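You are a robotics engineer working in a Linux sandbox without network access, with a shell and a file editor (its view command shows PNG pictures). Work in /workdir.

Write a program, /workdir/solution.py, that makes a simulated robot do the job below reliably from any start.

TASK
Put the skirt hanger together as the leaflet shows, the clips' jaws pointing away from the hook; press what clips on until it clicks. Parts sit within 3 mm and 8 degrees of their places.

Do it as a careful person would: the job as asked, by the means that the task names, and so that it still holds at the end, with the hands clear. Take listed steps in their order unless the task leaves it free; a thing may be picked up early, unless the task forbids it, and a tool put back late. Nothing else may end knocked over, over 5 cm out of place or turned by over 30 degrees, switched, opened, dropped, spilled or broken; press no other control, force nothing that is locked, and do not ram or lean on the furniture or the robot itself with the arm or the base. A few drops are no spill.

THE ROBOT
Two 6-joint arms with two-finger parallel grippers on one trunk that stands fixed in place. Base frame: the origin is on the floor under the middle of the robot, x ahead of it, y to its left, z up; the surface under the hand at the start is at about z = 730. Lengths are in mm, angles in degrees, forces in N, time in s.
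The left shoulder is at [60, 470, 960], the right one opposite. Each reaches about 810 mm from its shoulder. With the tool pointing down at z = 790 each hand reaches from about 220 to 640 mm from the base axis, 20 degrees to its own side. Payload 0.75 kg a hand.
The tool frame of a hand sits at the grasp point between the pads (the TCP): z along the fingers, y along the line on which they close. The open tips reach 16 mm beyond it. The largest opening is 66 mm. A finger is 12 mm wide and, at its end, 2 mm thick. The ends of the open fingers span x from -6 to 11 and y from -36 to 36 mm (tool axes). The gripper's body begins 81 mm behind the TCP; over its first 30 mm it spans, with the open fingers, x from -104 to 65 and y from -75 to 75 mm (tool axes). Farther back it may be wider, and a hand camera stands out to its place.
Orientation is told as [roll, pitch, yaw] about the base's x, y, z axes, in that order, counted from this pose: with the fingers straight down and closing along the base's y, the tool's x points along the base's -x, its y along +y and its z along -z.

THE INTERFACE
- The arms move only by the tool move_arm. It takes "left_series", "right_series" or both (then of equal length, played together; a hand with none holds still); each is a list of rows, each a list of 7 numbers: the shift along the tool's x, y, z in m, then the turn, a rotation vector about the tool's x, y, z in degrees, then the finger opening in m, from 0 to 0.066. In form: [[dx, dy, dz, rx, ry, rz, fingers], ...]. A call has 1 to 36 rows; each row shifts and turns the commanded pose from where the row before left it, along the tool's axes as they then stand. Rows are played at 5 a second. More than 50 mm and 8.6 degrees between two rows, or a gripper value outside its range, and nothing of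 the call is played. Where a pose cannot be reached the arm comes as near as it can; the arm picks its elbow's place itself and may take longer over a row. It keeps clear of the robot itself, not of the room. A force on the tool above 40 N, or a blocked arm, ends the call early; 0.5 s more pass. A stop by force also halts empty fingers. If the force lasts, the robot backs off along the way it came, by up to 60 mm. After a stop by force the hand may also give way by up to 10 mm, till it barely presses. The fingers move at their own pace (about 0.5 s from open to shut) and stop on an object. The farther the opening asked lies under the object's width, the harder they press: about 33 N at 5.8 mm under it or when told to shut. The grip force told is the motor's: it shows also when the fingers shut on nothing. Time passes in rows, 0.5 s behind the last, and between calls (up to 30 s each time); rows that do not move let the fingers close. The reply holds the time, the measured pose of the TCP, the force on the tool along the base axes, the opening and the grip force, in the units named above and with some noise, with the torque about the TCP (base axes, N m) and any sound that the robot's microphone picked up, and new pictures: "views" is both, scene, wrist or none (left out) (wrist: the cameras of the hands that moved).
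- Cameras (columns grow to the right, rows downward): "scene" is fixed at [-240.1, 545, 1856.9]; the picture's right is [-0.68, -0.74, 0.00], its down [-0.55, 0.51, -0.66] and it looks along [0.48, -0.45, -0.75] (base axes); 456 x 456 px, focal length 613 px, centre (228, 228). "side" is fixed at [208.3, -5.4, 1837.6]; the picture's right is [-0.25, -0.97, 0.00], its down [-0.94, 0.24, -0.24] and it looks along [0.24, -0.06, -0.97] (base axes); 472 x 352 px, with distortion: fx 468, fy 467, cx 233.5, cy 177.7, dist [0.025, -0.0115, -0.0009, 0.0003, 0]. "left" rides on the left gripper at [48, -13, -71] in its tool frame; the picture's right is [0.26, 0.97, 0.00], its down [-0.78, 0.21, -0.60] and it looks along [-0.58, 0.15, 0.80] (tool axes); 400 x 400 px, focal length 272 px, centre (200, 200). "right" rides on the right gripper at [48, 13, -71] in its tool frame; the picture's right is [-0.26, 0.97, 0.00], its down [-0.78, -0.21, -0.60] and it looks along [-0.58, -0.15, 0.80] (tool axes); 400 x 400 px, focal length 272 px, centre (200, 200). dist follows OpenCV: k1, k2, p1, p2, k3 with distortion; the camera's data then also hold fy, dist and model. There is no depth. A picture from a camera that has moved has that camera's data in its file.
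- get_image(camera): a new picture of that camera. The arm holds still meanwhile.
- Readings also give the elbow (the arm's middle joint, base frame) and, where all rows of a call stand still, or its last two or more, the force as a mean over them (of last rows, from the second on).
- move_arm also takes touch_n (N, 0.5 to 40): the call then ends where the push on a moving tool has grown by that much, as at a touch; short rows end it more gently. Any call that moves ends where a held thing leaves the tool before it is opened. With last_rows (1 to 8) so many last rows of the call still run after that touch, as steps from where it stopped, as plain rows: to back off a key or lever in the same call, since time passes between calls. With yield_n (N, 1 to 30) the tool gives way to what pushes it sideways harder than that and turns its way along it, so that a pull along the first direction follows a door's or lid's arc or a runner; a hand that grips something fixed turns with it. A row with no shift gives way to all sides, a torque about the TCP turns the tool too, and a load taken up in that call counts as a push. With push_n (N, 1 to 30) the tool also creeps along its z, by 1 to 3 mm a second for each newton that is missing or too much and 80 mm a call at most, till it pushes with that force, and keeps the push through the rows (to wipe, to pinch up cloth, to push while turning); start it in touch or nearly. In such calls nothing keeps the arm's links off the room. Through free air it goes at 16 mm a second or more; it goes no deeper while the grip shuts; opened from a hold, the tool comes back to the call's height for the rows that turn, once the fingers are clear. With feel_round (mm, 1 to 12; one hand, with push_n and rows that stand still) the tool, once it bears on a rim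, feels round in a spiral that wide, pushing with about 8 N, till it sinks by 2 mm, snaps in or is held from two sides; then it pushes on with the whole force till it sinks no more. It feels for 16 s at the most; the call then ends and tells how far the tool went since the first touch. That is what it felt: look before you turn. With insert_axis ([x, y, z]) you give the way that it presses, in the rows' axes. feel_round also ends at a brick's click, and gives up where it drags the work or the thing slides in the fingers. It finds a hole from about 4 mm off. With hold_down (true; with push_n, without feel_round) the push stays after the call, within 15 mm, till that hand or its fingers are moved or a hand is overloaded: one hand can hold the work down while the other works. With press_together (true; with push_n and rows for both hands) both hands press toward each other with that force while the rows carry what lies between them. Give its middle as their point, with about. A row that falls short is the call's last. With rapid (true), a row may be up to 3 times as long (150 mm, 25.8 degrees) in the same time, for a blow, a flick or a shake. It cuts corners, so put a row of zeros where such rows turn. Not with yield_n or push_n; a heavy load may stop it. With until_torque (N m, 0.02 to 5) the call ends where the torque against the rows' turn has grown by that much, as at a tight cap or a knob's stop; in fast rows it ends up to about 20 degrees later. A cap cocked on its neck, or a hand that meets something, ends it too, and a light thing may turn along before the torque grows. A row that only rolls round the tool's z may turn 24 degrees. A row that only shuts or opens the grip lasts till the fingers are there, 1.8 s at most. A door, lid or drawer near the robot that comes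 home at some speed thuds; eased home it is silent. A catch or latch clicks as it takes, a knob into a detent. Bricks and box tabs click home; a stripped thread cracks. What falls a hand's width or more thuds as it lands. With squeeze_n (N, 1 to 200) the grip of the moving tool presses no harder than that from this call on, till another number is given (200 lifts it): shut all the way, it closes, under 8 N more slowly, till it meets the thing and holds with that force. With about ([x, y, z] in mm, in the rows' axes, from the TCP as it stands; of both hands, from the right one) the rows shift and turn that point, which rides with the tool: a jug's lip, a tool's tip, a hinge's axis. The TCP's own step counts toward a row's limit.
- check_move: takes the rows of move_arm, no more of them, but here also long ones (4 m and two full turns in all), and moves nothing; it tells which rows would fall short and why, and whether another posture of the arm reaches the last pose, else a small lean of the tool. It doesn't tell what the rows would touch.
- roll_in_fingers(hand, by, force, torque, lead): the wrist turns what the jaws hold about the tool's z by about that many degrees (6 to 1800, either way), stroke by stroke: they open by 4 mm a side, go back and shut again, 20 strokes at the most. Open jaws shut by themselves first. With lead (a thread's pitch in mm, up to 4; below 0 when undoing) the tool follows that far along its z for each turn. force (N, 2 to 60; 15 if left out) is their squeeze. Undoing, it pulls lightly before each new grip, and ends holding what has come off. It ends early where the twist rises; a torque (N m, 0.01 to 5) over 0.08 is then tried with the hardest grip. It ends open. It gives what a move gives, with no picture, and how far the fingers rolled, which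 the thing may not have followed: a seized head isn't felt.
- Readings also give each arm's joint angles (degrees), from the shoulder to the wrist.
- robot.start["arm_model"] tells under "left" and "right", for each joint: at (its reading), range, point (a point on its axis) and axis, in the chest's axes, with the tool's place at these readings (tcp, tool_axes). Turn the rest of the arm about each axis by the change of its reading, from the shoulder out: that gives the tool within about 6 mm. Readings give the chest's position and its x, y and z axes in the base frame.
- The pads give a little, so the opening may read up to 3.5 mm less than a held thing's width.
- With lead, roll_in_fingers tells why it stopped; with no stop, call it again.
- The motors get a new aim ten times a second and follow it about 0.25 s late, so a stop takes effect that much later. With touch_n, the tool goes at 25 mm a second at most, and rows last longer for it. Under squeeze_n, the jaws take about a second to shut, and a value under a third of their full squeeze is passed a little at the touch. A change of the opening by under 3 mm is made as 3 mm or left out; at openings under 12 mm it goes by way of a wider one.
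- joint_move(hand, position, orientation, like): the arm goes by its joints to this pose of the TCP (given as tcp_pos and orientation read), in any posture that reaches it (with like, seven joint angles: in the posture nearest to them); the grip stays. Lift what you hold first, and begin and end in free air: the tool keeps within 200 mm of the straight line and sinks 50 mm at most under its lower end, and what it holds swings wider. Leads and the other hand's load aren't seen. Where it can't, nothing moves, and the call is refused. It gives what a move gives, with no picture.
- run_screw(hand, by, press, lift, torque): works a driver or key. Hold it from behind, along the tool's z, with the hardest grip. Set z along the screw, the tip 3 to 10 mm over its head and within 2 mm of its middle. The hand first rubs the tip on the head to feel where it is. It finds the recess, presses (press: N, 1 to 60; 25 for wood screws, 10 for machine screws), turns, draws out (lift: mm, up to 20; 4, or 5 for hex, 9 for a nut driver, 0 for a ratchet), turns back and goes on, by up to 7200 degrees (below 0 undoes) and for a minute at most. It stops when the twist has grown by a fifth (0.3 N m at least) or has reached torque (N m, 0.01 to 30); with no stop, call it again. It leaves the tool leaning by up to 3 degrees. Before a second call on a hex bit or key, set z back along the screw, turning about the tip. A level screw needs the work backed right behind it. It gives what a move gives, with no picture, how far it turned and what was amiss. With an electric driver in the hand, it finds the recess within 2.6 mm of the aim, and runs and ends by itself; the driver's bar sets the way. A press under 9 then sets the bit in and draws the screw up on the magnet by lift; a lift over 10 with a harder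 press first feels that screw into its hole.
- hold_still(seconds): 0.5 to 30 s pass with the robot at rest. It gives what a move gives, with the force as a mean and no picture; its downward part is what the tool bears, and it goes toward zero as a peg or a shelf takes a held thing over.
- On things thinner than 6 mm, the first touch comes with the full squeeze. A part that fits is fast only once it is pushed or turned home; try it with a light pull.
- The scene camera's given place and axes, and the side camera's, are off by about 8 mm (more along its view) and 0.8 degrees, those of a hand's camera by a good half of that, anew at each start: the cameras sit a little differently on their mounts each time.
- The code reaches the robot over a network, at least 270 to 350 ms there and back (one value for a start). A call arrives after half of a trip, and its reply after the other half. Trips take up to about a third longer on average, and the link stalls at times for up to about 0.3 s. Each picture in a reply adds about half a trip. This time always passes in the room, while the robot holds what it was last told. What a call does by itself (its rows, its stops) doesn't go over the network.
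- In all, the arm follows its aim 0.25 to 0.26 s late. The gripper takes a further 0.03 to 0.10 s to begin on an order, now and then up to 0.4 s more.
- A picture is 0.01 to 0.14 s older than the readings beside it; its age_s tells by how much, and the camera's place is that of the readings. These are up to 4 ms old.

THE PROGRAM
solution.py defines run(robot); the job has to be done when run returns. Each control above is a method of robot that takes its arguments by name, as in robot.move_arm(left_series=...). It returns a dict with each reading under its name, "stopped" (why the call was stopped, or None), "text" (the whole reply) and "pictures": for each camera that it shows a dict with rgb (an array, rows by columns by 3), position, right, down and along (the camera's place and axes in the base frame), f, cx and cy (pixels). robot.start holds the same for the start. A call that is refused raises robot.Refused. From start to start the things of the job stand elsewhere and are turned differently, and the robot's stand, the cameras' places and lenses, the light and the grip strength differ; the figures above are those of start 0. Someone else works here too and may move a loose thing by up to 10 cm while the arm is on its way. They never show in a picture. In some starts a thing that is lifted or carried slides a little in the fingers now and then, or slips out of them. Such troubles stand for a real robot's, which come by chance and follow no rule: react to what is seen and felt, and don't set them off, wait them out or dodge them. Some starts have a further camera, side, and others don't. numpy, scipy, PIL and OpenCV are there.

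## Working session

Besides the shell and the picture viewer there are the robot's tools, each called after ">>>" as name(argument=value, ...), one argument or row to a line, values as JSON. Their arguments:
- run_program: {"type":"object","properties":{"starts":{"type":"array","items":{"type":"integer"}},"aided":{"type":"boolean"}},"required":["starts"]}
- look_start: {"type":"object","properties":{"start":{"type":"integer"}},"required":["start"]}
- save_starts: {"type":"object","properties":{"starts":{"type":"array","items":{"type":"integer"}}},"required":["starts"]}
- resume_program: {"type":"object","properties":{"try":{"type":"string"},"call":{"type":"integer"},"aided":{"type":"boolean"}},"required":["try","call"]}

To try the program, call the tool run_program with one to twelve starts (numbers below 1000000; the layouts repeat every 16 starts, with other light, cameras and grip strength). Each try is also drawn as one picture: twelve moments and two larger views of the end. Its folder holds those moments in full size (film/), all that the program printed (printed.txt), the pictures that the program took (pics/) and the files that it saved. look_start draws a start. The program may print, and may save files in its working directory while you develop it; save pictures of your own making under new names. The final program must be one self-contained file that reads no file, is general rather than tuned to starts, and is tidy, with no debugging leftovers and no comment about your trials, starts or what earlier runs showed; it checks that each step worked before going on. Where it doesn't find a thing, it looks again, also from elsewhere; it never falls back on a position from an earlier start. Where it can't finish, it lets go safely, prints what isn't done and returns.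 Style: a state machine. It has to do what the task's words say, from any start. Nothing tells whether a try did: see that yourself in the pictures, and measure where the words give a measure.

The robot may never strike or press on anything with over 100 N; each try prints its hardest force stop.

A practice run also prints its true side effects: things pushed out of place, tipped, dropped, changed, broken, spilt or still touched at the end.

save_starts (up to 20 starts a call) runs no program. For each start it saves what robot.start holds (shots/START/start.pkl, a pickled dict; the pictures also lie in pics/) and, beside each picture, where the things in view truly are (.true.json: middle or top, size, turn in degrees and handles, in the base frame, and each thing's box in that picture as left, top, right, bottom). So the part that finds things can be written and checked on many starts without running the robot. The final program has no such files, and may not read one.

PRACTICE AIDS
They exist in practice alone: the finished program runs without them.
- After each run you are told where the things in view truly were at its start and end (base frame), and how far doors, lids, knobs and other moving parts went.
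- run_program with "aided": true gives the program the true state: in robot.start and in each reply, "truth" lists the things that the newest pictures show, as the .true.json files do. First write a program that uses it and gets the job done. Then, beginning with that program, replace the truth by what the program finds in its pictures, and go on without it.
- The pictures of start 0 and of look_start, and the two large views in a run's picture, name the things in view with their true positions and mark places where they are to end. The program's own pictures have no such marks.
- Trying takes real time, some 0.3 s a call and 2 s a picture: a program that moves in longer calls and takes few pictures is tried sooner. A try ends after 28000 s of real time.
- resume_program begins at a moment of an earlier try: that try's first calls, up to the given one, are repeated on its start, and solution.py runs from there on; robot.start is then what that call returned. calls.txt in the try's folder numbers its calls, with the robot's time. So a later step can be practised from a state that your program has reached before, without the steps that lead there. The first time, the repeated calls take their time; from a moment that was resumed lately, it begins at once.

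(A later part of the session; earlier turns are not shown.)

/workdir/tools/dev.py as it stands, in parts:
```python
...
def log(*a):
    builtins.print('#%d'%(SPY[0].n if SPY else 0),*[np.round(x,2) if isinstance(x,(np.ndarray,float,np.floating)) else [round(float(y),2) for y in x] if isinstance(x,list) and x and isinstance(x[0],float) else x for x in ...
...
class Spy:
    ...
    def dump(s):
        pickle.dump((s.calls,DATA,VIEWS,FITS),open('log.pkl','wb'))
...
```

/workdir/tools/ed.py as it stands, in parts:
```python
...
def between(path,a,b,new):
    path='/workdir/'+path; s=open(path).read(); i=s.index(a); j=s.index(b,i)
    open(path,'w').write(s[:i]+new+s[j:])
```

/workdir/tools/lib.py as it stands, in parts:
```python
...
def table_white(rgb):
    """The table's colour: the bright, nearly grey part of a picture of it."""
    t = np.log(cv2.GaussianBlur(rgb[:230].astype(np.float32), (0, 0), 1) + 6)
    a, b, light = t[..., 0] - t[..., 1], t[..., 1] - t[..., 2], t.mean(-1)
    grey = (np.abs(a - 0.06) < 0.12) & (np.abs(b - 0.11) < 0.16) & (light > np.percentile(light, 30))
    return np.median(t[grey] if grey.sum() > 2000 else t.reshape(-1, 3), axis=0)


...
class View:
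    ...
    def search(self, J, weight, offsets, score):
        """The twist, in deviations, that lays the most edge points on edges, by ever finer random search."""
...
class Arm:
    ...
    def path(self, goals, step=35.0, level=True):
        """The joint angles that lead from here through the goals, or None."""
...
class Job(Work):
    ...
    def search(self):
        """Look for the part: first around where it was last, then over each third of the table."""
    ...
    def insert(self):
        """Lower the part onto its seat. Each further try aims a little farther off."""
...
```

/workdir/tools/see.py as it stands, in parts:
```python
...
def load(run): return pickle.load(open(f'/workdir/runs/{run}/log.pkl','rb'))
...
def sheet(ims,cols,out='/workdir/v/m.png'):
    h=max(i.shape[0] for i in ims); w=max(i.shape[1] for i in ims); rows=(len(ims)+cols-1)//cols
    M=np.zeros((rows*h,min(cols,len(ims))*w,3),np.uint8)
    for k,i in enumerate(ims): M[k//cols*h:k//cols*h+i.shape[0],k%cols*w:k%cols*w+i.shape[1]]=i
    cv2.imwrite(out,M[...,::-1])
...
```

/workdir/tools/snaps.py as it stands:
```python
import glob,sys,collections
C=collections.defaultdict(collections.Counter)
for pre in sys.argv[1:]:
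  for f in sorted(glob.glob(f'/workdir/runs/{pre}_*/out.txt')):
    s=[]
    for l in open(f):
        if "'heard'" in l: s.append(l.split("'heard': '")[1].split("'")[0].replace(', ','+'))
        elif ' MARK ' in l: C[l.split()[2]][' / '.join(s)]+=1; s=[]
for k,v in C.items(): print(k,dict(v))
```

```bash
cd /workdir && a=$(grep "MARK 12" runs/051_start333/out.txt | cut -d' ' -f1 | tr -d '#'); awk -v a=$a '{n=substr($1,2)+0} n>=a' runs/051_start333/out.txt | grep -E "heard|hover|probe|down|press|CHECK|IN |MARK|appears" | grep -v STATE | cut -c1-110 | head -70; grep -l pop runs/*/out.txt
```

```text
#360 CHECK hook 0.67 [-0.94 -1.01  1.48 -6.97  2.13  0.76] 
#360 MARK 12 t= 888.0 cpu 44
#367 appears [-0.34 -0.39 -1.05  0.08  0.14 -0.1 ] 0.69
#372 hover [ 0.54 -0.45 10.06  0.02  0.21  0.32] 
#373 probe [ 0.12 -0.69  5.89 -0.16 -0.1   0.26] [ 0.6  2.1 11.4]
#379 hover [ 0.51  0.07 10.83  0.21 -0.13 -0.35] 
#380 probe [ 0.34 -0.87  2.48 -0.31 -0.18  0.15] [2.2 1.6 7.2]
#381 down [ 0.5  -1.07  2.69 -0.31 -0.09  0.36] [-7.4 -7.7  6. ]
#382 press [ 0.89 -1.61  1.46 -0.42 -0.11  0.45] [-0.4 -1.3 13.2]
#383 press [ 1.   -1.67  1.19 -0.31 -0.1   0.46] [ 2.5  1.9 19.2]
#384 press [ 1.   -1.67  0.98 -0.31 -0.1   0.46] [ 1.8  1.2 23.9]
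#385 press [ 0.86 -1.59  1.03 -0.1  -0.18  0.28] [-2.9 -4.4 29.5]
#391 hover [-0.01 -0.36  8.68  0.22  0.02 -0.18] 
#392 probe [-0.43 -0.71  2.75 -0.16 -0.3  -0.38] [-1.  -1.   7.2]
#393 down [-0.13 -0.8   2.85 -0.16 -0.31 -0.28] [-6.1 -7.4  4.7]
#394 press [-0.12 -1.22  2.33 -0.28 -0.11 -0.28] [-3.8 -4.3 10.8]
#395 press [-0.06 -1.23  1.74 -0.29 -0.01 -0.18] [-3.2 -4.8 17.7]
#396 press [-0.16 -1.24  1.23 -0.29 -0.01 -0.18] [-2.3 -3.1 22.3]
#397      t=963.6 move_arm   {'heard': 'snap, snap'}
#397 press [-0.32 -1.53 -0.22 -0.51  0.07 -0.11] [ 4.3  3.6 30.7]
#398      t=965.0 move_arm   {'heard': 'pop'}
#398 IN plate 2
#401 CHECK plate 0.89 [-2.17 -0.13  3.39 -1.28  0.31 -0.14] 
#401 MARK 13 t= 970.4 cpu 45
#406 appears [-1.38 -0.15 -0.49 -0.01 -1.61  0.17] 0.83
#415 hover [ 0.84 -1.26 17.49 -0.18 -0.2  -0.26] 
#416 probe [-1.41  0.16 10.48 -0.14  0.21 -0.1 ] [-4.9 -6.1  8.2]
#421 hover [-0.12  0.45 14.86  0.01  0.16 -0.09] 
#422 probe [ 1.98 -0.45 10.35 -0.04 -0.35  0.2 ] [-2.9 -2.6  6.3]
#429 hover [ 0.49  0.69 14.35  0.01 -0.03 -0.19] 
#430 probe [-0.57  2.28 10.33  0.48  0.19  0.37] [-8.  -6.8  8.3]
#439 hover [-0.22  0.97 15.54  0.34 -0.04  0.41] 
#440 probe [-2.02  0.89 10.56 -0.01  0.15  0.31] [-7.  -7.   9.3]
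#447 hover [-0.72 -0.15 16.17  0.02  0.06 -0.27] 
#448 probe [ 1.91 -2.62 10.7  -0.32 -0.65 -0.34] [-3.1 -2.   5.5]
#456 hover [ 0.2  -0.5  14.92  0.09  0.06 -0.07] 
#457 probe [ 0.4   0.78  5.42  0.18 -0.1   0.02] [1.3 0.1 1.6]
#458 down [ 0.55 -0.21  0.29  0.05  0.09  0.06] [-9.  -7.1  4.2]
#459 press [ 2.03 -1.15 -0.32 -0.01 -0.31  0.04] [-3.4 -4.5  9.7]
#460      t=1072.8 move_arm   {'heard': 'snap'}
#460 press [ 1.97 -0.88 -1.61  0.53 -0.55 -0.37] [-2.2 -3.3 15.9]
#461 IN marker 5
#464 CHECK marker 0.85 [ 0.25  0.   -0.86  0.05  0.12 -0.33] 
#464 MARK 14 t= 1078.8 cpu 49
#479 appears [-0.54 -0.18 -0.99 -0.03  0.05  0.02] 0.95
#483 hover [-0.43 -0.15 11.48  0.11  0.07  0.06] 
#484 probe [ 0.41 -0.35  2.54  0.09  0.08 -0.07] [-4.7 -5.5  2.8]
#485 down [ 0.35 -0.14 -0.94  0.19  0.08  0.06] [-1.9 -2.5  3.6]
#486      t=1131.6 move_arm   {'heard': 'snap'}
#486 press [ 0.11 -0.43 -2.03 -0.27  0.03  0.22] [ 2.4  2.8 10.1]
#487 IN cap 0
#490 CHECK cap 1.0 [-0.03  0.05 -1.06 -0.19  0.05 -0.  ] 
#490 MARK 15 t= 1137.5 cpu 50
#503 appears [-4.46 -0.2  -0.46  0.01  0.24  0.  ] 0.99
#510 hover [-0.22  0.   11.27 -0.07 -0.09 -0.11] 
#511 probe [ 3.18 -0.59  7.12 -0.14 -0.59 -0.15] [-4.8 -3.7  7.7]
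#517 hover [ 0.56  0.08 12.44 -0.26 -0.2  -0.22] 
#518 probe [ 2.26  0.36  7.03  0.09 -0.69  0.05] [-3.5 -1.4  8.7]
#523 hover [-0.79 -0.54 11.49  0.05 -0.09 -0.11] 
#524 probe [ 1.84 -0.34  7.23 -0.02 -0.6  -0.05] [-3.6 -2.5  6.2]
#525 down [ 3.85 -0.27  6.71 -0.19 -1.02  0.12] [-5.3 -4.4 10.9]
#530 hover [-0.28 -0.27 11.65 -0.05 -0.19 -0.18] 
#531 probe [ 3.38 -0.81  6.97  0.19 -0.2   0.43] [-4.9 -3.1  6.8]
#532 down [ 5.57 -0.74  6.01  0.14 -0.81  0.4 ] [ 0.8 -0.1 12.7]
#537 hover [ 0.36 -0.16 11.61  0.17 -0.09  0.12] 
#538 probe [ 3.   -0.44  6.37  0.09 -0.5   0.07] [-5.7 -3.2  7.6]
#539 down [ 5.14 -1.04  6.01  0.04 -1.11  0.14] [ 0.5  1.4 12.2]
#544 hover [ 0.14 -0.98 11.61  0.05  0.01 -0.25] 
#545 probe [ 0.19 -2.85  6.33 -0.07 -0.1  -0.39] [-4.6 -3.   8.9]
#546 down [ 4.6  -2.36  5.99  0.11 -0.79 -0.3 ] [-6.1 -4.  10. ]
runs/051_start333/out.txt
```

```bash
cd /workdir && cat > tools/t_w.py <<'EOF'
from see import *
import glob
calls,DATA,V,F=load('051_start333')
for k in (396,397,398,399):
    r=calls[k][2]; print(k,calls[k][0],len(calls[k][1].get('right_series',[])),r['right_tcp_pos'],r['right_orientation'],r['right_ft_force'],r['right_grip_width'],r.get('heard'))
calls,DATA,V,F=load('051_start335')
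print(V[0]['white'], -np.diff(V[0]['white']))
rgb=V[0]['picture']['rgb']; t=np.log(rgb[60:200,200:280].reshape(-1,3)+6.).mean(0); print(t,-np.diff(t))
print(len(glob.glob('shots/*/start.pkl')))
EOF
python3 tools/t_w.py; ls shots | tr '\n' ' ' | cut -c1-400; ls runs/051_start335 runs/051_start335/pics | head -20
```

```text
396 move_arm 5 [470.3, -71.9, 761.5] [-2.4, -3.6, 96.6] [-2.3, -3.1, 22.3] 22.6 None
397 move_arm 5 [470.5, -72.0, 760.1] [-2.6, -3.5, 96.7] [4.3, 3.6, 30.7] 22.6 snap, snap
398 move_arm 3 [470.3, -71.3, 762.2] [-2.3, -3.6, 96.5] [-6.5, -7.1, 4.5] 22.6 pop
399 move_arm 3 [471.1, -69.7, 761.7] [-2.7, -4.0, 96.5] [1.6, 0.6, 2.4] 30.0 None
[5.4  5.33 5.13] [0.07 0.2 ]
[5.13 5.24 5.26] [-0.11 -0.02]
56
0 1 10 1000 1001 1002 1003 1004 1005 1006 1007 1008 1009 1010 1011 1012 1013 1014 1015 1016 1017 1018 1019 1020 1021 1022 1023 1024 1025 1026 1027 1028 1029 1030 1031 1032 1033 1034 1035 1036 1037 1038 1039 11 12 13 14 15 2 3 4 5 6 7 8 9 
runs/051_start335:
calls.txt
film
film.png
log.pkl
out.txt
pics
printed.txt
solution.py

runs/051_start335/pics:
000_left.json
000_left.png
000_right.json
000_right.png
000_scene.json
000_scene.png
000_side.json
000_side.png
005_right.json
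```

>>> save_starts(
  starts=[335,1040,1041,1042,1043,1044,1045,1046,1047,1048,1049,1050,1051,1052,1053,1054,1055,1056,1057,1058],
)

```text
shots/335: start.pkl, pics/000_scene.true.json, pics/000_right.true.json, pics/000_left.true.json, pics/000_side.true.json
shots/1040: start.pkl, pics/000_scene.true.json, pics/000_right.true.json, pics/000_left.true.json, pics/000_side.true.json
shots/1041: start.pkl, pics/000_scene.true.json, pics/000_right.true.json, pics/000_left.true.json, pics/000_side.true.json
shots/1042: start.pkl, pics/000_scene.true.json, pics/000_right.true.json, pics/000_left.true.json, pics/000_side.true.json
shots/1043: start.pkl, pics/000_scene.true.json, pics/000_right.true.json, pics/000_left.true.json, pics/000_side.true.json
shots/1044: start.pkl, pics/000_scene.true.json, pics/000_right.true.json, pics/000_left.true.json, pics/000_side.true.json
shots/1045: start.pkl, pics/000_scene.true.json, pics/000_right.true.json, pics/000_left.true.json, pics/000_side.true.json
shots/1046: start.pkl, pics/000_scene.true.json, pics/000_right.true.json, pics/000_left.true.json, pics/000_side.true.json
shots/1047: start.pkl, pics/000_scene.true.json, pics/000_right.true.json, pics/000_left.true.json, pics/000_side.true.json
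shots/1048: start.pkl, pics/000_scene.true.json, pics/000_right.true.json, pics/000_left.true.json, pics/000_side.true.json
shots/1049: start.pkl, pics/000_scene.true.json, pics/000_right.true.json, pics/000_left.true.json, pics/000_side.true.json
shots/1050: start.pkl, pics/000_scene.true.json, pics/000_right.true.json, pics/000_left.true.json, pics/000_side.true.json
shots/1051: start.pkl, pics/000_scene.true.json, pics/000_right.true.json, pics/000_left.true.json, pics/000_side.true.json
shots/1052: start.pkl, pics/000_scene.true.json, pics/000_right.true.json, pics/000_left.true.json, pics/000_side.true.json
shots/1053: start.pkl, pics/000_scene.true.json, pics/000_right.true.json, pics/000_left.true.json, pics/000_side.true.json
shots/1054: start.pkl, pics/000_scene.true.json, pics/000_right.true.json, pics/000_left.true.json, pics/000_side.true.json
shots/1055: start.pkl, pics/000_scene.true.json, pics/000_right.true.json, pics/000_left.true.json, pics/000_side.true.json
shots/1056: start.pkl, pics/000_scene.true.json, pics/000_right.true.json, pics/000_left.true.json, pics/000_side.true.json
shots/1057: start.pkl, pics/000_scene.true.json, pics/000_right.true.json, pics/000_left.true.json, pics/000_side.true.json
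shots/1058: start.pkl, pics/000_scene.true.json, pics/000_right.true.json, pics/000_left.true.json, pics/000_side.true.json
```

```bash
cd /workdir && cat > tools/t_w.py <<'EOF'
from see import *
import glob,re
from PIL import Image
S={}
for f in glob.glob('runs/*_start*/pics/000_left.png')+glob.glob('shots/*/pics/000_left.png'):
    s=int(re.search(r'(?:start|shots/)(\d+)/',f).group(1)); 
    if s not in S or 'shots' in f: S[s]=f
print(len(S))
def mode_white(rgb):
    t=np.log(cv2.GaussianBlur(rgb[:230].astype(np.float32),(0,0),1.5)+6).reshape(-1,3)
    t=t[t.mean(1)>np.percentile(t.mean(1),55)]
    ab=-np.diff(t,axis=1)
    H,ea,eb=np.histogram2d(*ab.T,bins=50,range=((-0.5,0.5),)*2)
    i=np.unravel_index(cv2.GaussianBlur(H,(0,0),1.5).argmax(),H.shape)
    c=np.array([ea[i[0]],eb[i[1]]])+0.01
    m=np.abs(ab-c).max(1)<0.08
    return np.median(t[m],axis=0),m.mean()
R=[]
for s,f in sorted(S.items()):
    for cam in('left','right'):
        rgb=np.array(Image.open(f.replace('left',cam)).convert('RGB'))
        w=table_white(rgb); m,fr=mode_white(rgb)
        R.append((s,cam=='right',*-np.diff(w),w.mean(),*-np.diff(m),m.mean(),fr))
R=np.array(R); print(np.percentile(R[:,2:],[0,1,5,50,95,99,100],axis=0))
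bad=R[(np.abs(R[:,2:4]-R[:,5:7]).max(1)>0.03)|(np.abs(R[:,4]-R[:,7])>0.2)]
print(bad)
pickle.dump(S,open('/tmp/S.pkl','wb'))
ims=[]
for s,c in list(bad[:10,:2])+[(x,y) for x in (0,1,8,4,11) for y in (0,1)]:
    im=np.array(Image.open(S[int(s)].replace('left','right' if c else 'left')).convert('RGB')); im=cv2.resize(im,(240,240)); cv2.putText(im,'%d %d'%(s,c),(2,12),0,0.45,(255,255,0)); ims.append(im)
sheet(ims,5)
EOF
python3 tools/t_w.py
```

```text
166
[[-0.55 -0.13  4.51 -0.37 -0.19  4.57  0.31]
 [-0.02  0.03  4.59 -0.03  0.03  4.65  0.48]
 [ 0.    0.05  4.7  -0.    0.05  4.8   0.54]
 [ 0.05  0.1   5.    0.05  0.1   5.05  0.86]
 [ 0.1   0.15  5.24  0.1   0.15  5.29  0.97]
 [ 0.12  0.17  5.34  0.12  0.17  5.37  0.98]
 [ 0.14  0.2   5.41  0.14  0.18  5.49  0.99]]
[[   4.      1.      0.04    0.11    4.94    0.04    0.1     5.16    0.65]
 [   5.      1.      0.06    0.11    4.94    0.06    0.11    5.15    0.64]
 [ 310.      1.      0.07    0.1     4.6     0.08    0.08    4.8     0.7 ]
 [ 332.      1.      0.09    0.09    4.88    0.07    0.09    5.12    0.58]
 [ 335.      1.      0.07    0.2     5.28   -0.11   -0.02    5.3     0.79]
 [1020.      1.      0.02    0.06    4.97    0.      0.05    5.2     0.67]
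 [1029.      1.      0.08    0.07    4.86    0.06    0.06    5.14    0.57]
 [1035.      1.      0.04    0.07    5.02    0.03    0.06    5.27    0.67]
 [1051.      1.     -0.55   -0.13    4.59   -0.37   -0.19    5.04    0.74]]
```

View /workdir/v/m.png

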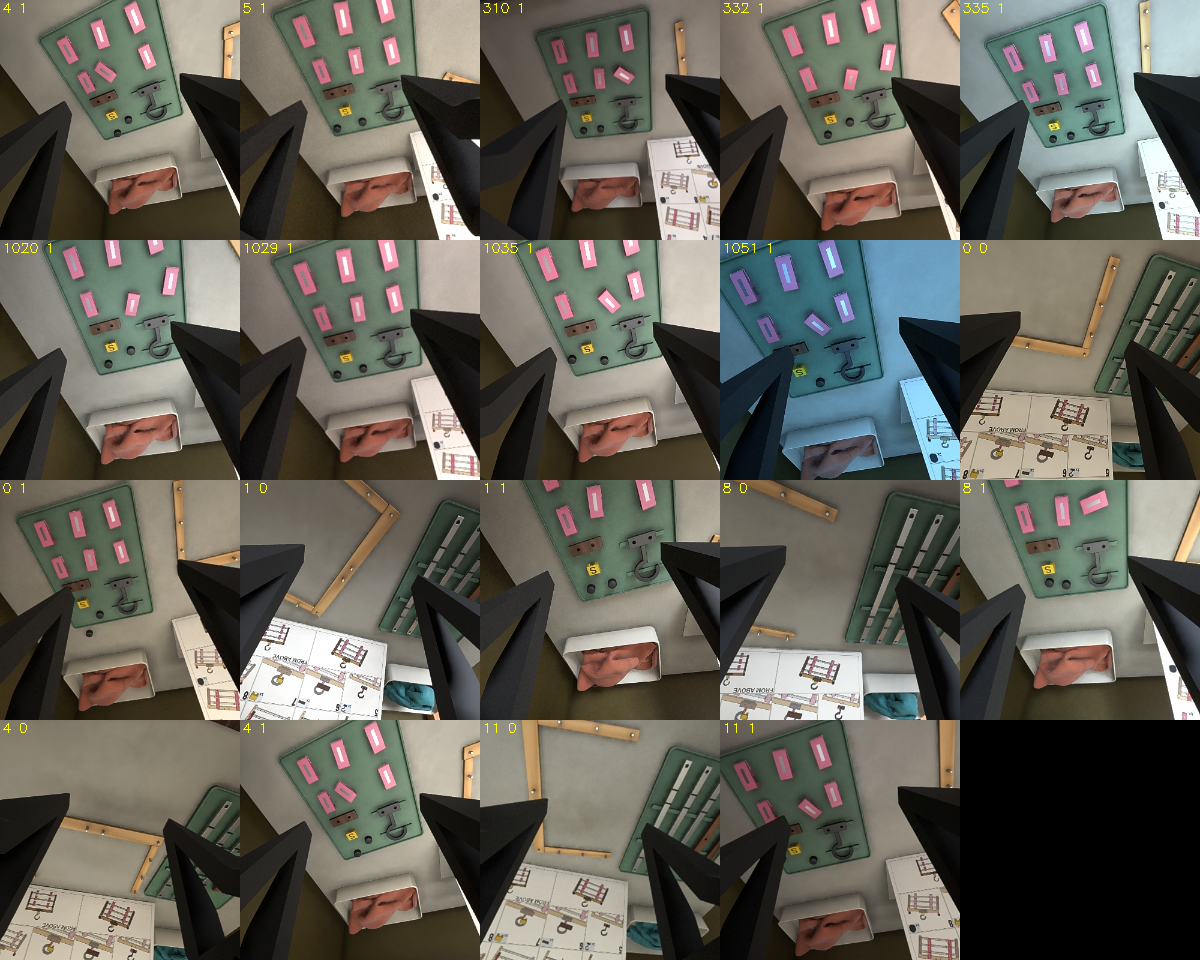

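```bash
cd /workdir && cat > /tmp/e1.py <<'EOF'
import sys; sys.path.insert(0,'/workdir/tools')
from ed import *
between('src/d_vision.py','def table_white(rgb):','def likeness(','''def table_white(rgb):
    """The table's colour under the camera's cast: that which most of the bright part of a picture of it has."""
    t = np.log(cv2.GaussianBlur(rgb[:230].astype(np.float32), (0, 0), 1) + 6)
    hue, light = np.diff(t), t.mean(-1)
    off = np.abs(hue - np.median(hue[light >= np.percentile(light, 70)], axis=0)).max(-1)
    return np.median(t[(off <= max(0.1, np.percentile(off, 5))) & (light >= np.percentile(light, 30))], axis=0)


''')
EOF
python3 /tmp/e1.py; grep -n -A8 "def table_white" src/d_vision.py; grep -c "def likeness" src/d_vision.py; tools/build.sh; python3 tools/t_w.py
```

```text
12:def table_white(rgb):
13-    """The table's colour under the camera's cast: that which most of the bright part of a picture of it has."""
14-    t = np.log(cv2.GaussianBlur(rgb[:230].astype(np.float32), (0, 0), 1) + 6)
15-    hue, light = np.diff(t), t.mean(-1)
16-    off = np.abs(hue - np.median(hue[light >= np.percentile(light, 70)], axis=0)).max(-1)
17-    return np.median(t[(off <= max(0.1, np.percentile(off, 5))) & (light >= np.percentile(light, 30))], axis=0)
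18-
19-
20-def likeness(tone, stuff):
1
166
[[-0.37 -0.19  4.52 -0.37 -0.19  4.57  0.31]
 [-0.03  0.03  4.6  -0.03  0.03  4.65  0.48]
 [ 0.    0.05  4.73 -0.    0.05  4.8   0.54]
 [ 0.05  0.1   5.    0.05  0.1   5.05  0.86]
 [ 0.1   0.15  5.24  0.1   0.15  5.29  0.97]
 [ 0.12  0.17  5.34  0.12  0.17  5.37  0.98]
 [ 0.14  0.18  5.4   0.14  0.18  5.49  0.99]]
[[   4.      1.      0.04    0.11    4.94    0.04    0.1     5.16    0.65]
 [   5.      1.      0.06    0.11    4.94    0.06    0.11    5.15    0.64]
 [ 310.      1.      0.07    0.09    4.6     0.08    0.08    4.8     0.7 ]
 [ 332.      1.      0.09    0.09    4.88    0.07    0.09    5.12    0.58]
 [1020.      1.      0.01    0.06    4.97    0.      0.05    5.2     0.67]
 [1029.      1.      0.08    0.07    4.86    0.06    0.06    5.14    0.57]
 [1035.      1.      0.04    0.07    5.02    0.03    0.06    5.27    0.67]]
```

>>> save_starts(
  starts=[1060,1061,1062,1063,1064,1065,1066,1067,1068,1069,1070,1071,1072,1073,1074,1075,1076,1077,1078,1079],
)

```text
shots/1060: start.pkl, pics/000_scene.true.json, pics/000_right.true.json, pics/000_left.true.json, pics/000_side.true.json
shots/1061: start.pkl, pics/000_scene.true.json, pics/000_right.true.json, pics/000_left.true.json, pics/000_side.true.json
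shots/1062: start.pkl, pics/000_scene.true.json, pics/000_right.true.json, pics/000_left.true.json, pics/000_side.true.json
shots/1063: start.pkl, pics/000_scene.true.json, pics/000_right.true.json, pics/000_left.true.json, pics/000_side.true.json
shots/1064: start.pkl, pics/000_scene.true.json, pics/000_right.true.json, pics/000_left.true.json, pics/000_side.true.json
shots/1065: start.pkl, pics/000_scene.true.json, pics/000_right.true.json, pics/000_left.true.json, pics/000_side.true.json
shots/1066: start.pkl, pics/000_scene.true.json, pics/000_right.true.json, pics/000_left.true.json, pics/000_side.true.json
shots/1067: start.pkl, pics/000_scene.true.json, pics/000_right.true.json, pics/000_left.true.json, pics/000_side.true.json
shots/1068: start.pkl, pics/000_scene.true.json, pics/000_right.true.json, pics/000_left.true.json, pics/000_side.true.json
shots/1069: start.pkl, pics/000_scene.true.json, pics/000_right.true.json, pics/000_left.true.json, pics/000_side.true.json
shots/1070: start.pkl, pics/000_scene.true.json, pics/000_right.true.json, pics/000_left.true.json, pics/000_side.true.json
shots/1071: start.pkl, pics/000_scene.true.json, pics/000_right.true.json, pics/000_left.true.json, pics/000_side.true.json
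shots/1072: start.pkl, pics/000_scene.true.json, pics/000_right.true.json, pics/000_left.true.json, pics/000_side.true.json
shots/1073: start.pkl, pics/000_scene.true.json, pics/000_right.true.json, pics/000_left.true.json, pics/000_side.true.json
shots/1074: start.pkl, pics/000_scene.true.json, pics/000_right.true.json, pics/000_left.true.json, pics/000_side.true.json
shots/1075: start.pkl, pics/000_scene.true.json, pics/000_right.true.json, pics/000_left.true.json, pics/000_side.true.json
shots/1076: start.pkl, pics/000_scene.true.json, pics/000_right.true.json, pics/000_left.true.json, pics/000_side.true.json
shots/1077: start.pkl, pics/000_scene.true.json, pics/000_right.true.json, pics/000_left.true.json, pics/000_side.true.json
shots/1078: start.pkl, pics/000_scene.true.json, pics/000_right.true.json, pics/000_left.true.json, pics/000_side.true.json
shots/1079: start.pkl, pics/000_scene.true.json, pics/000_right.true.json, pics/000_left.true.json, pics/000_side.true.json
```

>>> save_starts(
  starts=[1080,1081,1082,1083,1084,1085,1086,1087,1088,1089,1090,1091,1092,1093,1094,1095,1096,1097,1098,1099],
)

```text
shots/1080: start.pkl, pics/000_scene.true.json, pics/000_right.true.json, pics/000_left.true.json, pics/000_side.true.json
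shots/1081: start.pkl, pics/000_scene.true.json, pics/000_right.true.json, pics/000_left.true.json, pics/000_side.true.json
shots/1082: start.pkl, pics/000_scene.true.json, pics/000_right.true.json, pics/000_left.true.json, pics/000_side.true.json
shots/1083: start.pkl, pics/000_scene.true.json, pics/000_right.true.json, pics/000_left.true.json, pics/000_side.true.json
shots/1084: start.pkl, pics/000_scene.true.json, pics/000_right.true.json, pics/000_left.true.json, pics/000_side.true.json
shots/1085: start.pkl, pics/000_scene.true.json, pics/000_right.true.json, pics/000_left.true.json, pics/000_side.true.json
shots/1086: start.pkl, pics/000_scene.true.json, pics/000_right.true.json, pics/000_left.true.json, pics/000_side.true.json
shots/1087: start.pkl, pics/000_scene.true.json, pics/000_right.true.json, pics/000_left.true.json, pics/000_side.true.json
shots/1088: start.pkl, pics/000_scene.true.json, pics/000_right.true.json, pics/000_left.true.json, pics/000_side.true.json
shots/1089: start.pkl, pics/000_scene.true.json, pics/000_right.true.json, pics/000_left.true.json, pics/000_side.true.json
shots/1090: start.pkl, pics/000_scene.true.json, pics/000_right.true.json, pics/000_left.true.json, pics/000_side.true.json
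shots/1091: start.pkl, pics/000_scene.true.json, pics/000_right.true.json, pics/000_left.true.json, pics/000_side.true.json
shots/1092: start.pkl, pics/000_scene.true.json, pics/000_right.true.json, pics/000_left.true.json, pics/000_side.true.json
shots/1093: start.pkl, pics/000_scene.true.json, pics/000_right.true.json, pics/000_left.true.json, pics/000_side.true.json
shots/1094: start.pkl, pics/000_scene.true.json, pics/000_right.true.json, pics/000_left.true.json, pics/000_side.true.json
shots/1095: start.pkl, pics/000_scene.true.json, pics/000_right.true.json, pics/000_left.true.json, pics/000_side.true.json
shots/1096: start.pkl, pics/000_scene.true.json, pics/000_right.true.json, pics/000_left.true.json, pics/000_side.true.json
shots/1097: start.pkl, pics/000_scene.true.json, pics/000_right.true.json, pics/000_left.true.json, pics/000_side.true.json
shots/1098: start.pkl, pics/000_scene.true.json, pics/000_right.true.json, pics/000_left.true.json, pics/000_side.true.json
shots/1099: start.pkl, pics/000_scene.true.json, pics/000_right.true.json, pics/000_left.true.json, pics/000_side.true.json
```

>>> save_starts(
  starts=[1100,1101,1102,1103,1104,1105,1106,1107,1108,1109,1110,1111,1112,1113,1114,1115,1116,1117,1118,1119],
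)

```text
shots/1100: start.pkl, pics/000_scene.true.json, pics/000_right.true.json, pics/000_left.true.json, pics/000_side.true.json
shots/1101: start.pkl, pics/000_scene.true.json, pics/000_right.true.json, pics/000_left.true.json, pics/000_side.true.json
shots/1102: start.pkl, pics/000_scene.true.json, pics/000_right.true.json, pics/000_left.true.json, pics/000_side.true.json
shots/1103: start.pkl, pics/000_scene.true.json, pics/000_right.true.json, pics/000_left.true.json, pics/000_side.true.json
shots/1104: start.pkl, pics/000_scene.true.json, pics/000_right.true.json, pics/000_left.true.json, pics/000_side.true.json
shots/1105: start.pkl, pics/000_scene.true.json, pics/000_right.true.json, pics/000_left.true.json, pics/000_side.true.json
shots/1106: start.pkl, pics/000_scene.true.json, pics/000_right.true.json, pics/000_left.true.json, pics/000_side.true.json
shots/1107: start.pkl, pics/000_scene.true.json, pics/000_right.true.json, pics/000_left.true.json, pics/000_side.true.json
shots/1108: start.pkl, pics/000_scene.true.json, pics/000_right.true.json, pics/000_left.true.json, pics/000_side.true.json
shots/1109: start.pkl, pics/000_scene.true.json, pics/000_right.true.json, pics/000_left.true.json, pics/000_side.true.json
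shots/1110: start.pkl, pics/000_scene.true.json, pics/000_right.true.json, pics/000_left.true.json, pics/000_side.true.json
shots/1111: start.pkl, pics/000_scene.true.json, pics/000_right.true.json, pics/000_left.true.json, pics/000_side.true.json
shots/1112: start.pkl, pics/000_scene.true.json, pics/000_right.true.json, pics/000_left.true.json, pics/000_side.true.json
shots/1113: start.pkl, pics/000_scene.true.json, pics/000_right.true.json, pics/000_left.true.json, pics/000_side.true.json
shots/1114: start.pkl, pics/000_scene.true.json, pics/000_right.true.json, pics/000_left.true.json, pics/000_side.true.json
shots/1115: start.pkl, pics/000_scene.true.json, pics/000_right.true.json, pics/000_left.true.json, pics/000_side.true.json
shots/1116: start.pkl, pics/000_scene.true.json, pics/000_right.true.json, pics/000_left.true.json, pics/000_side.true.json
shots/1117: start.pkl, pics/000_scene.true.json, pics/000_right.true.json, pics/000_left.true.json, pics/000_side.true.json
shots/1118: start.pkl, pics/000_scene.true.json, pics/000_right.true.json, pics/000_left.true.json, pics/000_side.true.json
shots/1119: start.pkl, pics/000_scene.true.json, pics/000_right.true.json, pics/000_left.true.json, pics/000_side.true.json
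```

>>> save_starts(
  starts=[1120,1121,1122,1123,1124,1125,1126,1127,1128,1129,1130,1131,1132,1133,1134,1135,1136,1137,1138,1139],
)

```text
shots/1120: start.pkl, pics/000_scene.true.json, pics/000_right.true.json, pics/000_left.true.json, pics/000_side.true.json
shots/1121: start.pkl, pics/000_scene.true.json, pics/000_right.true.json, pics/000_left.true.json, pics/000_side.true.json
shots/1122: start.pkl, pics/000_scene.true.json, pics/000_right.true.json, pics/000_left.true.json, pics/000_side.true.json
shots/1123: start.pkl, pics/000_scene.true.json, pics/000_right.true.json, pics/000_left.true.json, pics/000_side.true.json
shots/1124: start.pkl, pics/000_scene.true.json, pics/000_right.true.json, pics/000_left.true.json, pics/000_side.true.json
shots/1125: start.pkl, pics/000_scene.true.json, pics/000_right.true.json, pics/000_left.true.json, pics/000_side.true.json
shots/1126: start.pkl, pics/000_scene.true.json, pics/000_right.true.json, pics/000_left.true.json, pics/000_side.true.json
shots/1127: start.pkl, pics/000_scene.true.json, pics/000_right.true.json, pics/000_left.true.json, pics/000_side.true.json
shots/1128: start.pkl, pics/000_scene.true.json, pics/000_right.true.json, pics/000_left.true.json, pics/000_side.true.json
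shots/1129: start.pkl, pics/000_scene.true.json, pics/000_right.true.json, pics/000_left.true.json, pics/000_side.true.json
shots/1130: start.pkl, pics/000_scene.true.json, pics/000_right.true.json, pics/000_left.true.json, pics/000_side.true.json
shots/1131: start.pkl, pics/000_scene.true.json, pics/000_right.true.json, pics/000_left.true.json, pics/000_side.true.json
shots/1132: start.pkl, pics/000_scene.true.json, pics/000_right.true.json, pics/000_left.true.json, pics/000_side.true.json
shots/1133: start.pkl, pics/000_scene.true.json, pics/000_right.true.json, pics/000_left.true.json, pics/000_side.true.json
shots/1134: start.pkl, pics/000_scene.true.json, pics/000_right.true.json, pics/000_left.true.json, pics/000_side.true.json
shots/1135: start.pkl, pics/000_scene.true.json, pics/000_right.true.json, pics/000_left.true.json, pics/000_side.true.json
shots/1136: start.pkl, pics/000_scene.true.json, pics/000_right.true.json, pics/000_left.true.json, pics/000_side.true.json
shots/1137: start.pkl, pics/000_scene.true.json, pics/000_right.true.json, pics/000_left.true.json, pics/000_side.true.json
shots/1138: start.pkl, pics/000_scene.true.json, pics/000_right.true.json, pics/000_left.true.json, pics/000_side.true.json
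shots/1139: start.pkl, pics/000_scene.true.json, pics/000_right.true.json, pics/000_left.true.json, pics/000_side.true.json
```

>>> save_starts(
  starts=[1140,1141,1142,1143,1144,1145,1146,1147,1148,1149,1150,1151,1152,1153,1154,1155,1156,1157,1158,1159],
)

```text
shots/1140: start.pkl, pics/000_scene.true.json, pics/000_right.true.json, pics/000_left.true.json, pics/000_side.true.json
shots/1141: start.pkl, pics/000_scene.true.json, pics/000_right.true.json, pics/000_left.true.json, pics/000_side.true.json
shots/1142: start.pkl, pics/000_scene.true.json, pics/000_right.true.json, pics/000_left.true.json, pics/000_side.true.json
shots/1143: start.pkl, pics/000_scene.true.json, pics/000_right.true.json, pics/000_left.true.json, pics/000_side.true.json
shots/1144: start.pkl, pics/000_scene.true.json, pics/000_right.true.json, pics/000_left.true.json, pics/000_side.true.json
shots/1145: start.pkl, pics/000_scene.true.json, pics/000_right.true.json, pics/000_left.true.json, pics/000_side.true.json
shots/1146: start.pkl, pics/000_scene.true.json, pics/000_right.true.json, pics/000_left.true.json, pics/000_side.true.json
shots/1147: start.pkl, pics/000_scene.true.json, pics/000_right.true.json, pics/000_left.true.json, pics/000_side.true.json
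shots/1148: start.pkl, pics/000_scene.true.json, pics/000_right.true.json, pics/000_left.true.json, pics/000_side.true.json
shots/1149: start.pkl, pics/000_scene.true.json, pics/000_right.true.json, pics/000_left.true.json, pics/000_side.true.json
shots/1150: start.pkl, pics/000_scene.true.json, pics/000_right.true.json, pics/000_left.true.json, pics/000_side.true.json
shots/1151: start.pkl, pics/000_scene.true.json, pics/000_right.true.json, pics/000_left.true.json, pics/000_side.true.json
shots/1152: start.pkl, pics/000_scene.true.json, pics/000_right.true.json, pics/000_left.true.json, pics/000_side.true.json
shots/1153: start.pkl, pics/000_scene.true.json, pics/000_right.true.json, pics/000_left.true.json, pics/000_side.true.json
shots/1154: start.pkl, pics/000_scene.true.json, pics/000_right.true.json, pics/000_left.true.json, pics/000_side.true.json
shots/1155: start.pkl, pics/000_scene.true.json, pics/000_right.true.json, pics/000_left.true.json, pics/000_side.true.json
shots/1156: start.pkl, pics/000_scene.true.json, pics/000_right.true.json, pics/000_left.true.json, pics/000_side.true.json
shots/1157: start.pkl, pics/000_scene.true.json, pics/000_right.true.json, pics/000_left.true.json, pics/000_side.true.json
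shots/1158: start.pkl, pics/000_scene.true.json, pics/000_right.true.json, pics/000_left.true.json, pics/000_side.true.json
shots/1159: start.pkl, pics/000_scene.true.json, pics/000_right.true.json, pics/000_left.true.json, pics/000_side.true.json
```

```bash
cd /workdir && cat > tools/t_w2.py <<'EOF'
from see import *
import glob,re
from PIL import Image
S={}
for f in glob.glob('runs/*_start*/pics/000_left.png')+glob.glob('shots/*/pics/000_left.png'):
    s=int(re.search(r'(?:start|shots/)(\d+)/',f).group(1)); 
    if s not in S or 'shots' in f: S[s]=f
print(len(S))
R=[]
for s,f in sorted(S.items()):
    for cam in('left','right'):
        rgb=np.array(Image.open(f.replace('left',cam)).convert('RGB'))
        w=table_white(rgb)
        g=rgb.astype(np.float32).mean(-1); t=np.log(cv2.GaussianBlur(rgb.astype(np.float32),(0,0),2)+6)
        tab=(np.abs(np.diff(t)-np.diff(w)).max(-1)<0.05)&(np.abs(t.mean(-1)-w.mean())<0.15); tab[230:]=0
        tab=cv2.erode(tab.astype(np.uint8),np.ones((7,7),np.uint8))>0
        noise=(g-cv2.GaussianBlur(g,(0,0),2))[tab].std()/g[tab].mean()*100
        def gr(s): 
            b=cv2.GaussianBlur(g,(0,0),s); return np.percentile(np.hypot(*np.gradient(b)),99)
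        sharp=gr(0.6)/gr(2.5)
        sat=(rgb[:230].max(-1)>=253).mean()
        dark=np.percentile(g[300:],10)
        R.append((s,cam=='right',*-np.diff(w),w.mean(),noise,sharp,sat,dark))
R=np.array(R); print(np.percentile(R[:,2:],[0,1,5,50,95,99,100],axis=0))
pick=[]
for k,(lo,hi) in zip(range(2,9),((3,2),(2,2),(3,2),(0,3),(3,0),(0,2),(0,2))):
    o=np.argsort(R[:,k]); pick+=list(o[:lo])+list(o[len(o)-hi:])
pick=list(dict.fromkeys(pick)); print(R[pick])
ims=[]
for s,c in R[pick][:24,:2]:
    im=np.array(Image.open(S[int(s)].replace('left','right' if c else 'left')).convert('RGB')); im=cv2.resize(im,(220,220),interpolation=cv2.INTER_AREA); cv2.putText(im,'%d %d'%(s,c),(2,12),0,0.45,(255,255,0)); ims.append(im)
sheet(ims,6)
EOF
python3 tools/t_w2.py
```

```text
266
[[-0.37 -0.19  4.35  0.4   1.72  0.    6.  ]
 [-0.03  0.03  4.55  0.44  1.77  0.    8.44]
 [ 0.    0.05  4.73  0.48  1.92  0.   13.  ]
 [ 0.05  0.1   5.    0.87  2.55  0.   22.67]
 [ 0.11  0.15  5.24  1.62  3.4   0.04 37.67]
 [ 0.13  0.17  5.34  1.88  3.67  0.12 47.56]
 [ 0.15  0.19  5.49  2.33  3.83  0.21 55.67]]
[[1051.      1.     -0.37   -0.19    5.04    0.8     2.55    0.     15.  ]
 [ 335.      1.     -0.11   -0.02    5.22    0.66    2.32    0.     18.33]
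 [1111.      0.     -0.04    0.05    5.1     0.48    2.76    0.     27.33]
 [ 328.      0.      0.14    0.17    5.2     0.43    2.93    0.02   26.33]
 [1102.      1.      0.15    0.17    4.77    0.74    2.62    0.     22.33]
 [1097.      0.      0.13    0.18    4.82    1.75    3.57    0.     24.33]
 [1090.      0.      0.13    0.19    4.8     0.74    2.43    0.     18.67]
 [1127.      1.      0.02    0.14    4.35    0.99    2.21    0.     20.  ]
 [1154.      1.      0.05    0.11    4.45    0.84    2.15    0.     26.  ]
 [ 333.      0.      0.1     0.1     4.52    1.82    2.74    0.     43.97]
 [ 145.      1.      0.06    0.11    5.4     0.55    1.93    0.17   26.  ]
 [1069.      1.      0.04    0.01    5.49    0.51    2.39    0.21   36.67]
 [ 135.      0.      0.07    0.13    4.62    1.97    2.95    0.     38.67]
 [ 313.      0.      0.07    0.15    4.69    2.07    3.26    0.     20.  ]
 [1008.      0.     -0.02    0.05    4.6     2.33    3.46    0.     36.33]
 [ 317.      1.      0.06    0.12    4.94    0.61    1.72    0.     14.33]
 [1039.      1.      0.1     0.18    4.77    1.83    1.73    0.     12.67]
 [1072.      1.      0.05    0.11    5.15    1.06    1.75    0.01   23.67]
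 [ 300.      1.      0.01    0.05    5.37    1.09    2.09    0.17   28.33]
 [ 165.      0.      0.02    0.07    5.01    0.51    2.88    0.     55.33]
 [1153.      0.      0.02    0.06    4.64    0.91    2.42    0.     55.67]]
```

View /workdir/v/m.png

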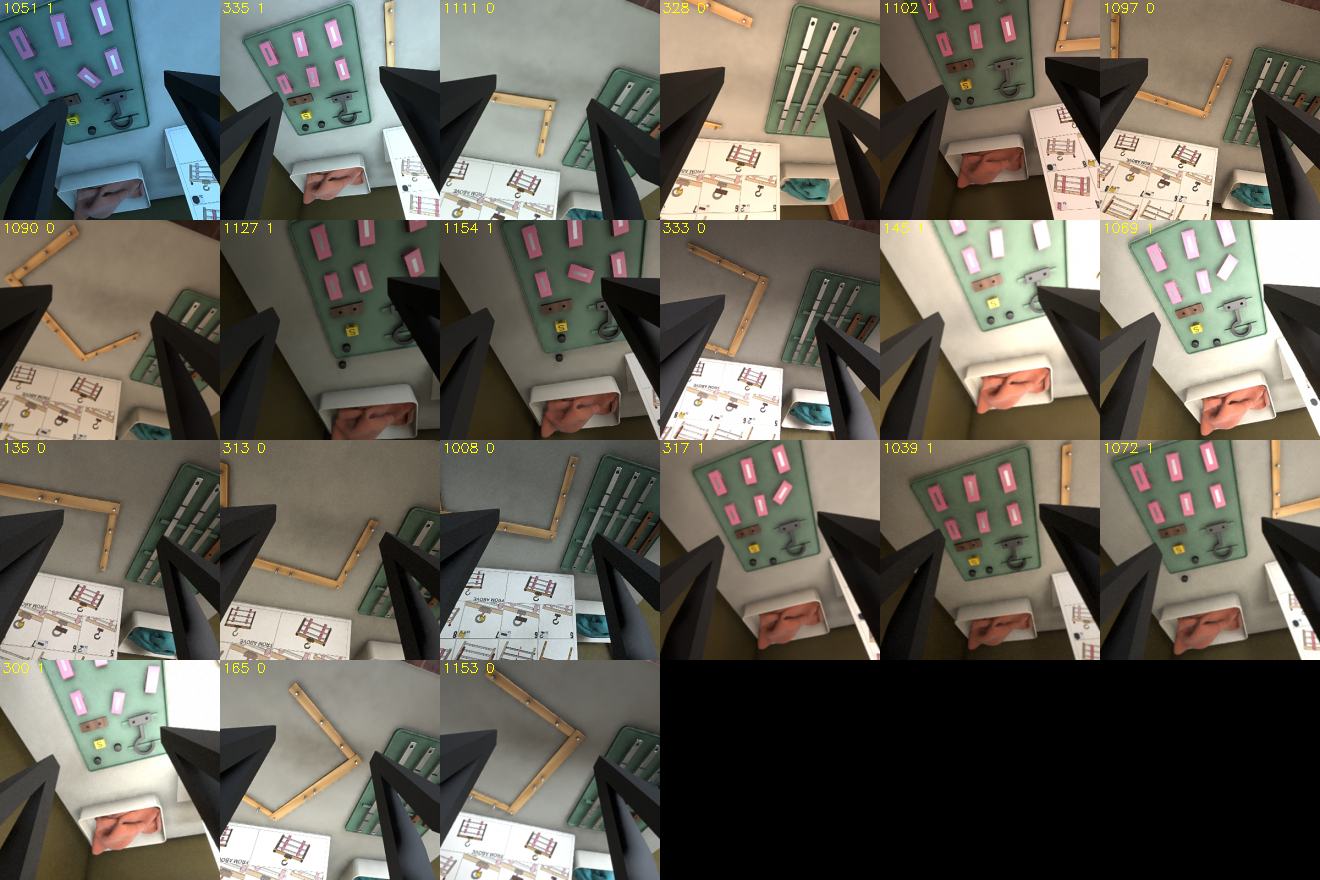

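```bash
cd /workdir && cat > tools/t_p.py <<'EOF'
import glob,re,collections,numpy as np
C=collections.defaultdict(list); vain=collections.defaultdict(list)
for f in sorted(glob.glob('runs/04[4-9]*/out.txt')+glob.glob('runs/05*/out.txt')):
    n=0;name=None;snap=False
    for l in open(f):
        w=l.split()
        if len(w)<2: continue
        if w[1]=='STATE':
            if n and not got: vain[name].append(n)
            name=w[3]; n=0; got=False; snap=False
        elif 'snap' in l: snap=True
        elif w[1]=='press':
            n+=1
            if snap: C[name].append((n,float(re.findall(r'\[([^\]]*)\]',l)[1].split()[2]))); got=True; snap=False
for k,v in C.items():
    v=np.array(v); print(k,sorted(collections.Counter(v[:,0].astype(int).tolist()).items()),np.percentile(v[:,1],[5,50,95,100]).round(1),'vain',sorted(collections.Counter(vain[k]).items()))
EOF
python3 tools/t_p.py; python3 tools/snaps.py 04 05 2>&1 | grep "^13"
```

```text
strip [(1, 60), (2, 56)] [14.  18.  20.4 22.4] vain [(4, 3), (5, 3)]
clip [(1, 147), (2, 178), (3, 3), (4, 5)] [14.3 18.3 22.2 31.5] vain [(4, 4)]
plate [(3, 11), (4, 40), (5, 2)] [23.1 26.2 31.2 39.4] vain [(4, 15), (5, 11)]
marker [(1, 2), (2, 35), (3, 3), (4, 15)] [15.  17.3 19.9 21.9] vain [(4, 3)]
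cap [(1, 62), (2, 43), (3, 2)] [ 9.2 13.2 17.5 21.7] vain [(4, 1), (5, 2)]
```

```bash
cd /workdir && cat > tools/t_h.py <<'EOF'
import glob,re,collections,numpy as np
np.set_printoptions(suppress=True,precision=2,linewidth=200)
def vec(l,k=0): return np.array([float(x) for x in re.findall(r'\[([^\]]*)\]',l)[k].split()])
C=collections.defaultdict(list)
for f in sorted(glob.glob('runs/04[4-9]*/out.txt')+glob.glob('runs/05*/out.txt')):
    name=None; cur=None
    for l in open(f):
        w=l.split()
        if len(w)<2: continue
        if w[1]=='STATE': name=w[3]
        elif w[1]=='appears': cur=dict(app=vec(l),sh=float(w[-1]),held=[],n=0,run=f[5:-8],at=w[0]); C[name].append(cur)
        elif cur is None: continue
        elif w[1]=='held': cur['held'].append(vec(l))
        elif w[1]=='probe': cur['n']+=1
        elif w[1]=='MARK': cur=None
for k,v in C.items():
    v=[c for c in v if c['held']]
    H=np.array([c['held'][0] for c in v]); A=np.array([c['app'] for c in v]); n=np.array([c['n'] for c in v])
    print(k,len(v),'slide med',np.median(H,0),'p90|.|',np.percentile(np.abs(H),90,0),'max',np.abs(H).max(0))
    print('     app med',np.median(A,0),'sd',A.std(0))
    g=(np.abs(H)>(0.7,0.7,2,1.5,0.8,1))
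    for j in (0,2,4):
        m=g[:,j]&(n>0); o=~g[:,j]&(n>0)
        if m.any(): print('     comp',j,'applied n=%d first %.2f mean %.2f | not n=%d first %.2f mean %.2f'%(m.sum(),(n[m]==1).mean(),n[m].mean(),o.sum(),(n[o]==1).mean(),n[o].mean()))
    big=[c for c in v if (np.abs(c['held'][0])>(1.5,1.5,3.5,3,4,2)).any()]
    for c in big[:6]: print('        ',c['run'],c['at'],c['app'],c['sh'],c['held'][0],c['n'])
EOF
python3 tools/t_h.py
```

```text
bar 337 slide med [ 0.02 -0.01  0.31  0.   -0.14  0.  ] p90|.| [0.75 0.25 1.36 0.16 0.75 0.17] max [3.41 1.2  4.49 1.   2.34 0.7 ]
     app med [-0.66  0.01  0.5   0.03 -0.27  0.07] sd [1.12 0.17 1.13 0.09 0.64 0.23]
     comp 0 applied n=6 first 0.83 mean 1.83 | not n=175 first 0.72 mean 1.62
     comp 2 applied n=4 first 0.50 mean 2.75 | not n=177 first 0.73 mean 1.60
     comp 4 applied n=10 first 0.70 mean 1.70 | not n=171 first 0.73 mean 1.63
         045_start177 #206 [-1.74  0.1  -6.86  0.26  3.34  0.35] 0.88 [-1.51  0.03  1.9  -0.4  -1.4  -0.7 ] 0
         046_start169 #62 [-0.59  0.51  2.13  0.   -0.87 -0.09] 0.76 [ 2.39 -0.34 -0.92 -0.16 -1.04 -0.1 ] 0
         047_start147 #143 [ 0.15  1.09 -0.5   0.24 -0.72  0.4 ] 0.76 [ 3.41 -1.2   2.04 -0.3  -1.04 -0.15] 0
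         048_start308 #145 [-0.22 -0.04  0.45  0.12 -1.12  0.56] 0.95 [-3.1   0.46  4.49 -0.28  1.51 -0.69] 0
         048_start309 #170 [ 0.82  0.06  0.46  0.03 -0.51  0.11] 0.94 [ 1.89  0.27 -1.08  0.37 -2.09  0.34] 0
         049_start309 #116 [-0.41 -0.21 -1.23 -0.02 -0.81  0.14] 0.87 [ 1.74  0.65  1.39  0.19 -0.76  0.07] 0
strip 192 slide med [-0.13 -0.01  0.2   0.05  0.07 -0.02] p90|.| [0.32 0.21 1.06 0.27 0.5  0.17] max [0.97 0.77 2.66 0.61 1.26 0.47]
     app med [ 0.23  0.   -0.53 -0.05  0.06  0.  ] sd [0.64 0.17 0.78 0.32 0.52 0.22]
     comp 2 applied n=2 first 0.50 mean 2.00 | not n=117 first 0.74 mean 1.45
     comp 4 applied n=4 first 0.50 mean 1.75 | not n=115 first 0.75 mean 1.45
clip 356 slide med [ 0.08  0.01  0.35 -0.05  0.39  0.06] p90|.| [0.18 0.1  1.02 0.18 0.93 0.26] max [1.47 0.36 3.35 1.17 2.11 1.18]
     app med [ 0.81 -0.07 -0.69  0.01  0.81 -0.15] sd [0.65 0.19 0.68 0.15 0.58 0.3 ]
     comp 0 applied n=12 first 0.92 mean 1.08 | not n=325 first 0.93 mean 1.08
     comp 2 applied n=11 first 1.00 mean 1.00 | not n=326 first 0.93 mean 1.08
     comp 4 applied n=46 first 0.98 mean 1.02 | not n=291 first 0.92 mean 1.09
hook 57 slide med [ 0.05  0.06  0.11  0.16 -0.05  0.02] p90|.| [0.1  0.11 0.33 0.26 0.37 0.08] max [0.29 0.19 0.95 0.32 4.41 0.25]
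     app med [-0.04  0.17 -0.45 -0.52  0.41 -0.02] sd [0.7  0.12 0.4  0.32 0.22 0.39]
     comp 4 applied n=4 first 1.00 mean 1.00 | not n=52 first 0.73 mean 1.65
         051_start327 #344 [ 0.33  0.21 -0.63 -0.38  0.44 -0.17] 0.84 [0.29 0.11 0.35 0.28 4.41 0.02] 1
plate 60 slide med [-0.11  0.16 -0.61  0.15  1.07  0.26] p90|.| [0.6  0.48 1.81 0.48 2.21 0.43] max [3.25 0.66 6.91 0.99 3.03 0.84]
     app med [ 0.15 -0.14 -0.45  0.13  0.01 -0.11] sd [0.92 0.19 1.38 0.43 0.83 0.37]
     comp 0 applied n=6 first 0.17 mean 5.67 | not n=54 first 0.63 mean 1.89
     comp 2 applied n=5 first 0.20 mean 5.80 | not n=55 first 0.62 mean 1.95
     comp 4 applied n=40 first 0.57 mean 2.50 | not n=20 first 0.60 mean 1.80
         048_start311 #567 [ 1.66 -0.07 -0.23 -0.15  2.4   0.23] 0.49 [-3.25 -0.13 -6.91  0.07 -3.03  0.07] 10
marker 59 slide med [-0.04 -0.02 -0.38  0.02  0.07  0.  ] p90|.| [0.13 0.2  0.88 0.22 1.12 0.17] max [2.06 0.64 5.45 0.45 3.33 0.56]
     app med [-0.7  -0.06  0.69  0.08 -1.31  0.09] sd [0.88 0.15 0.63 0.16 0.65 0.28]
     comp 0 applied n=1 first 1.00 mean 1.00 | not n=55 first 0.55 mean 1.80
     comp 2 applied n=1 first 1.00 mean 1.00 | not n=55 first 0.55 mean 1.80
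     comp 4 applied n=7 first 0.86 mean 1.71 | not n=49 first 0.51 mean 1.80
         044_start164 #394 [-1.01  0.04  1.6   0.11 -0.61 -0.01] 0.93 [ 2.06 -0.64  5.45  0.45  2.12  0.17] 1
cap 128 slide med [ 0.01 -0.01  0.05  0.    0.07  0.  ] p90|.| [0.11 0.1  0.51 0.03 0.38 0.03] max [1.69 0.3  3.33 0.12 2.15 0.48]
     app med [-0.62 -0.17  0.11  0.    0.06  0.  ] sd [0.74 0.12 0.96 0.03 0.39 0.02]
     comp 0 applied n=5 first 0.60 mean 1.40 | not n=114 first 0.79 mean 2.00
     comp 2 applied n=2 first 0.50 mean 1.50 | not n=117 first 0.79 mean 1.98
     comp 4 applied n=3 first 0.67 mean 1.33 | not n=116 first 0.78 mean 1.99
         044_start160 #533 [-0.01 -0.32 -0.24  0.02  0.51 -0.02] 0.95 [ 1.69  0.3   0.21 -0.    0.61  0.03] 1
         048_start308 #491 [-0.3  -0.2  -1.03 -0.01  0.21  0.  ] 0.96 [ 1.62  0.08  2.73 -0.01 -0.29  0.  ] 1
```

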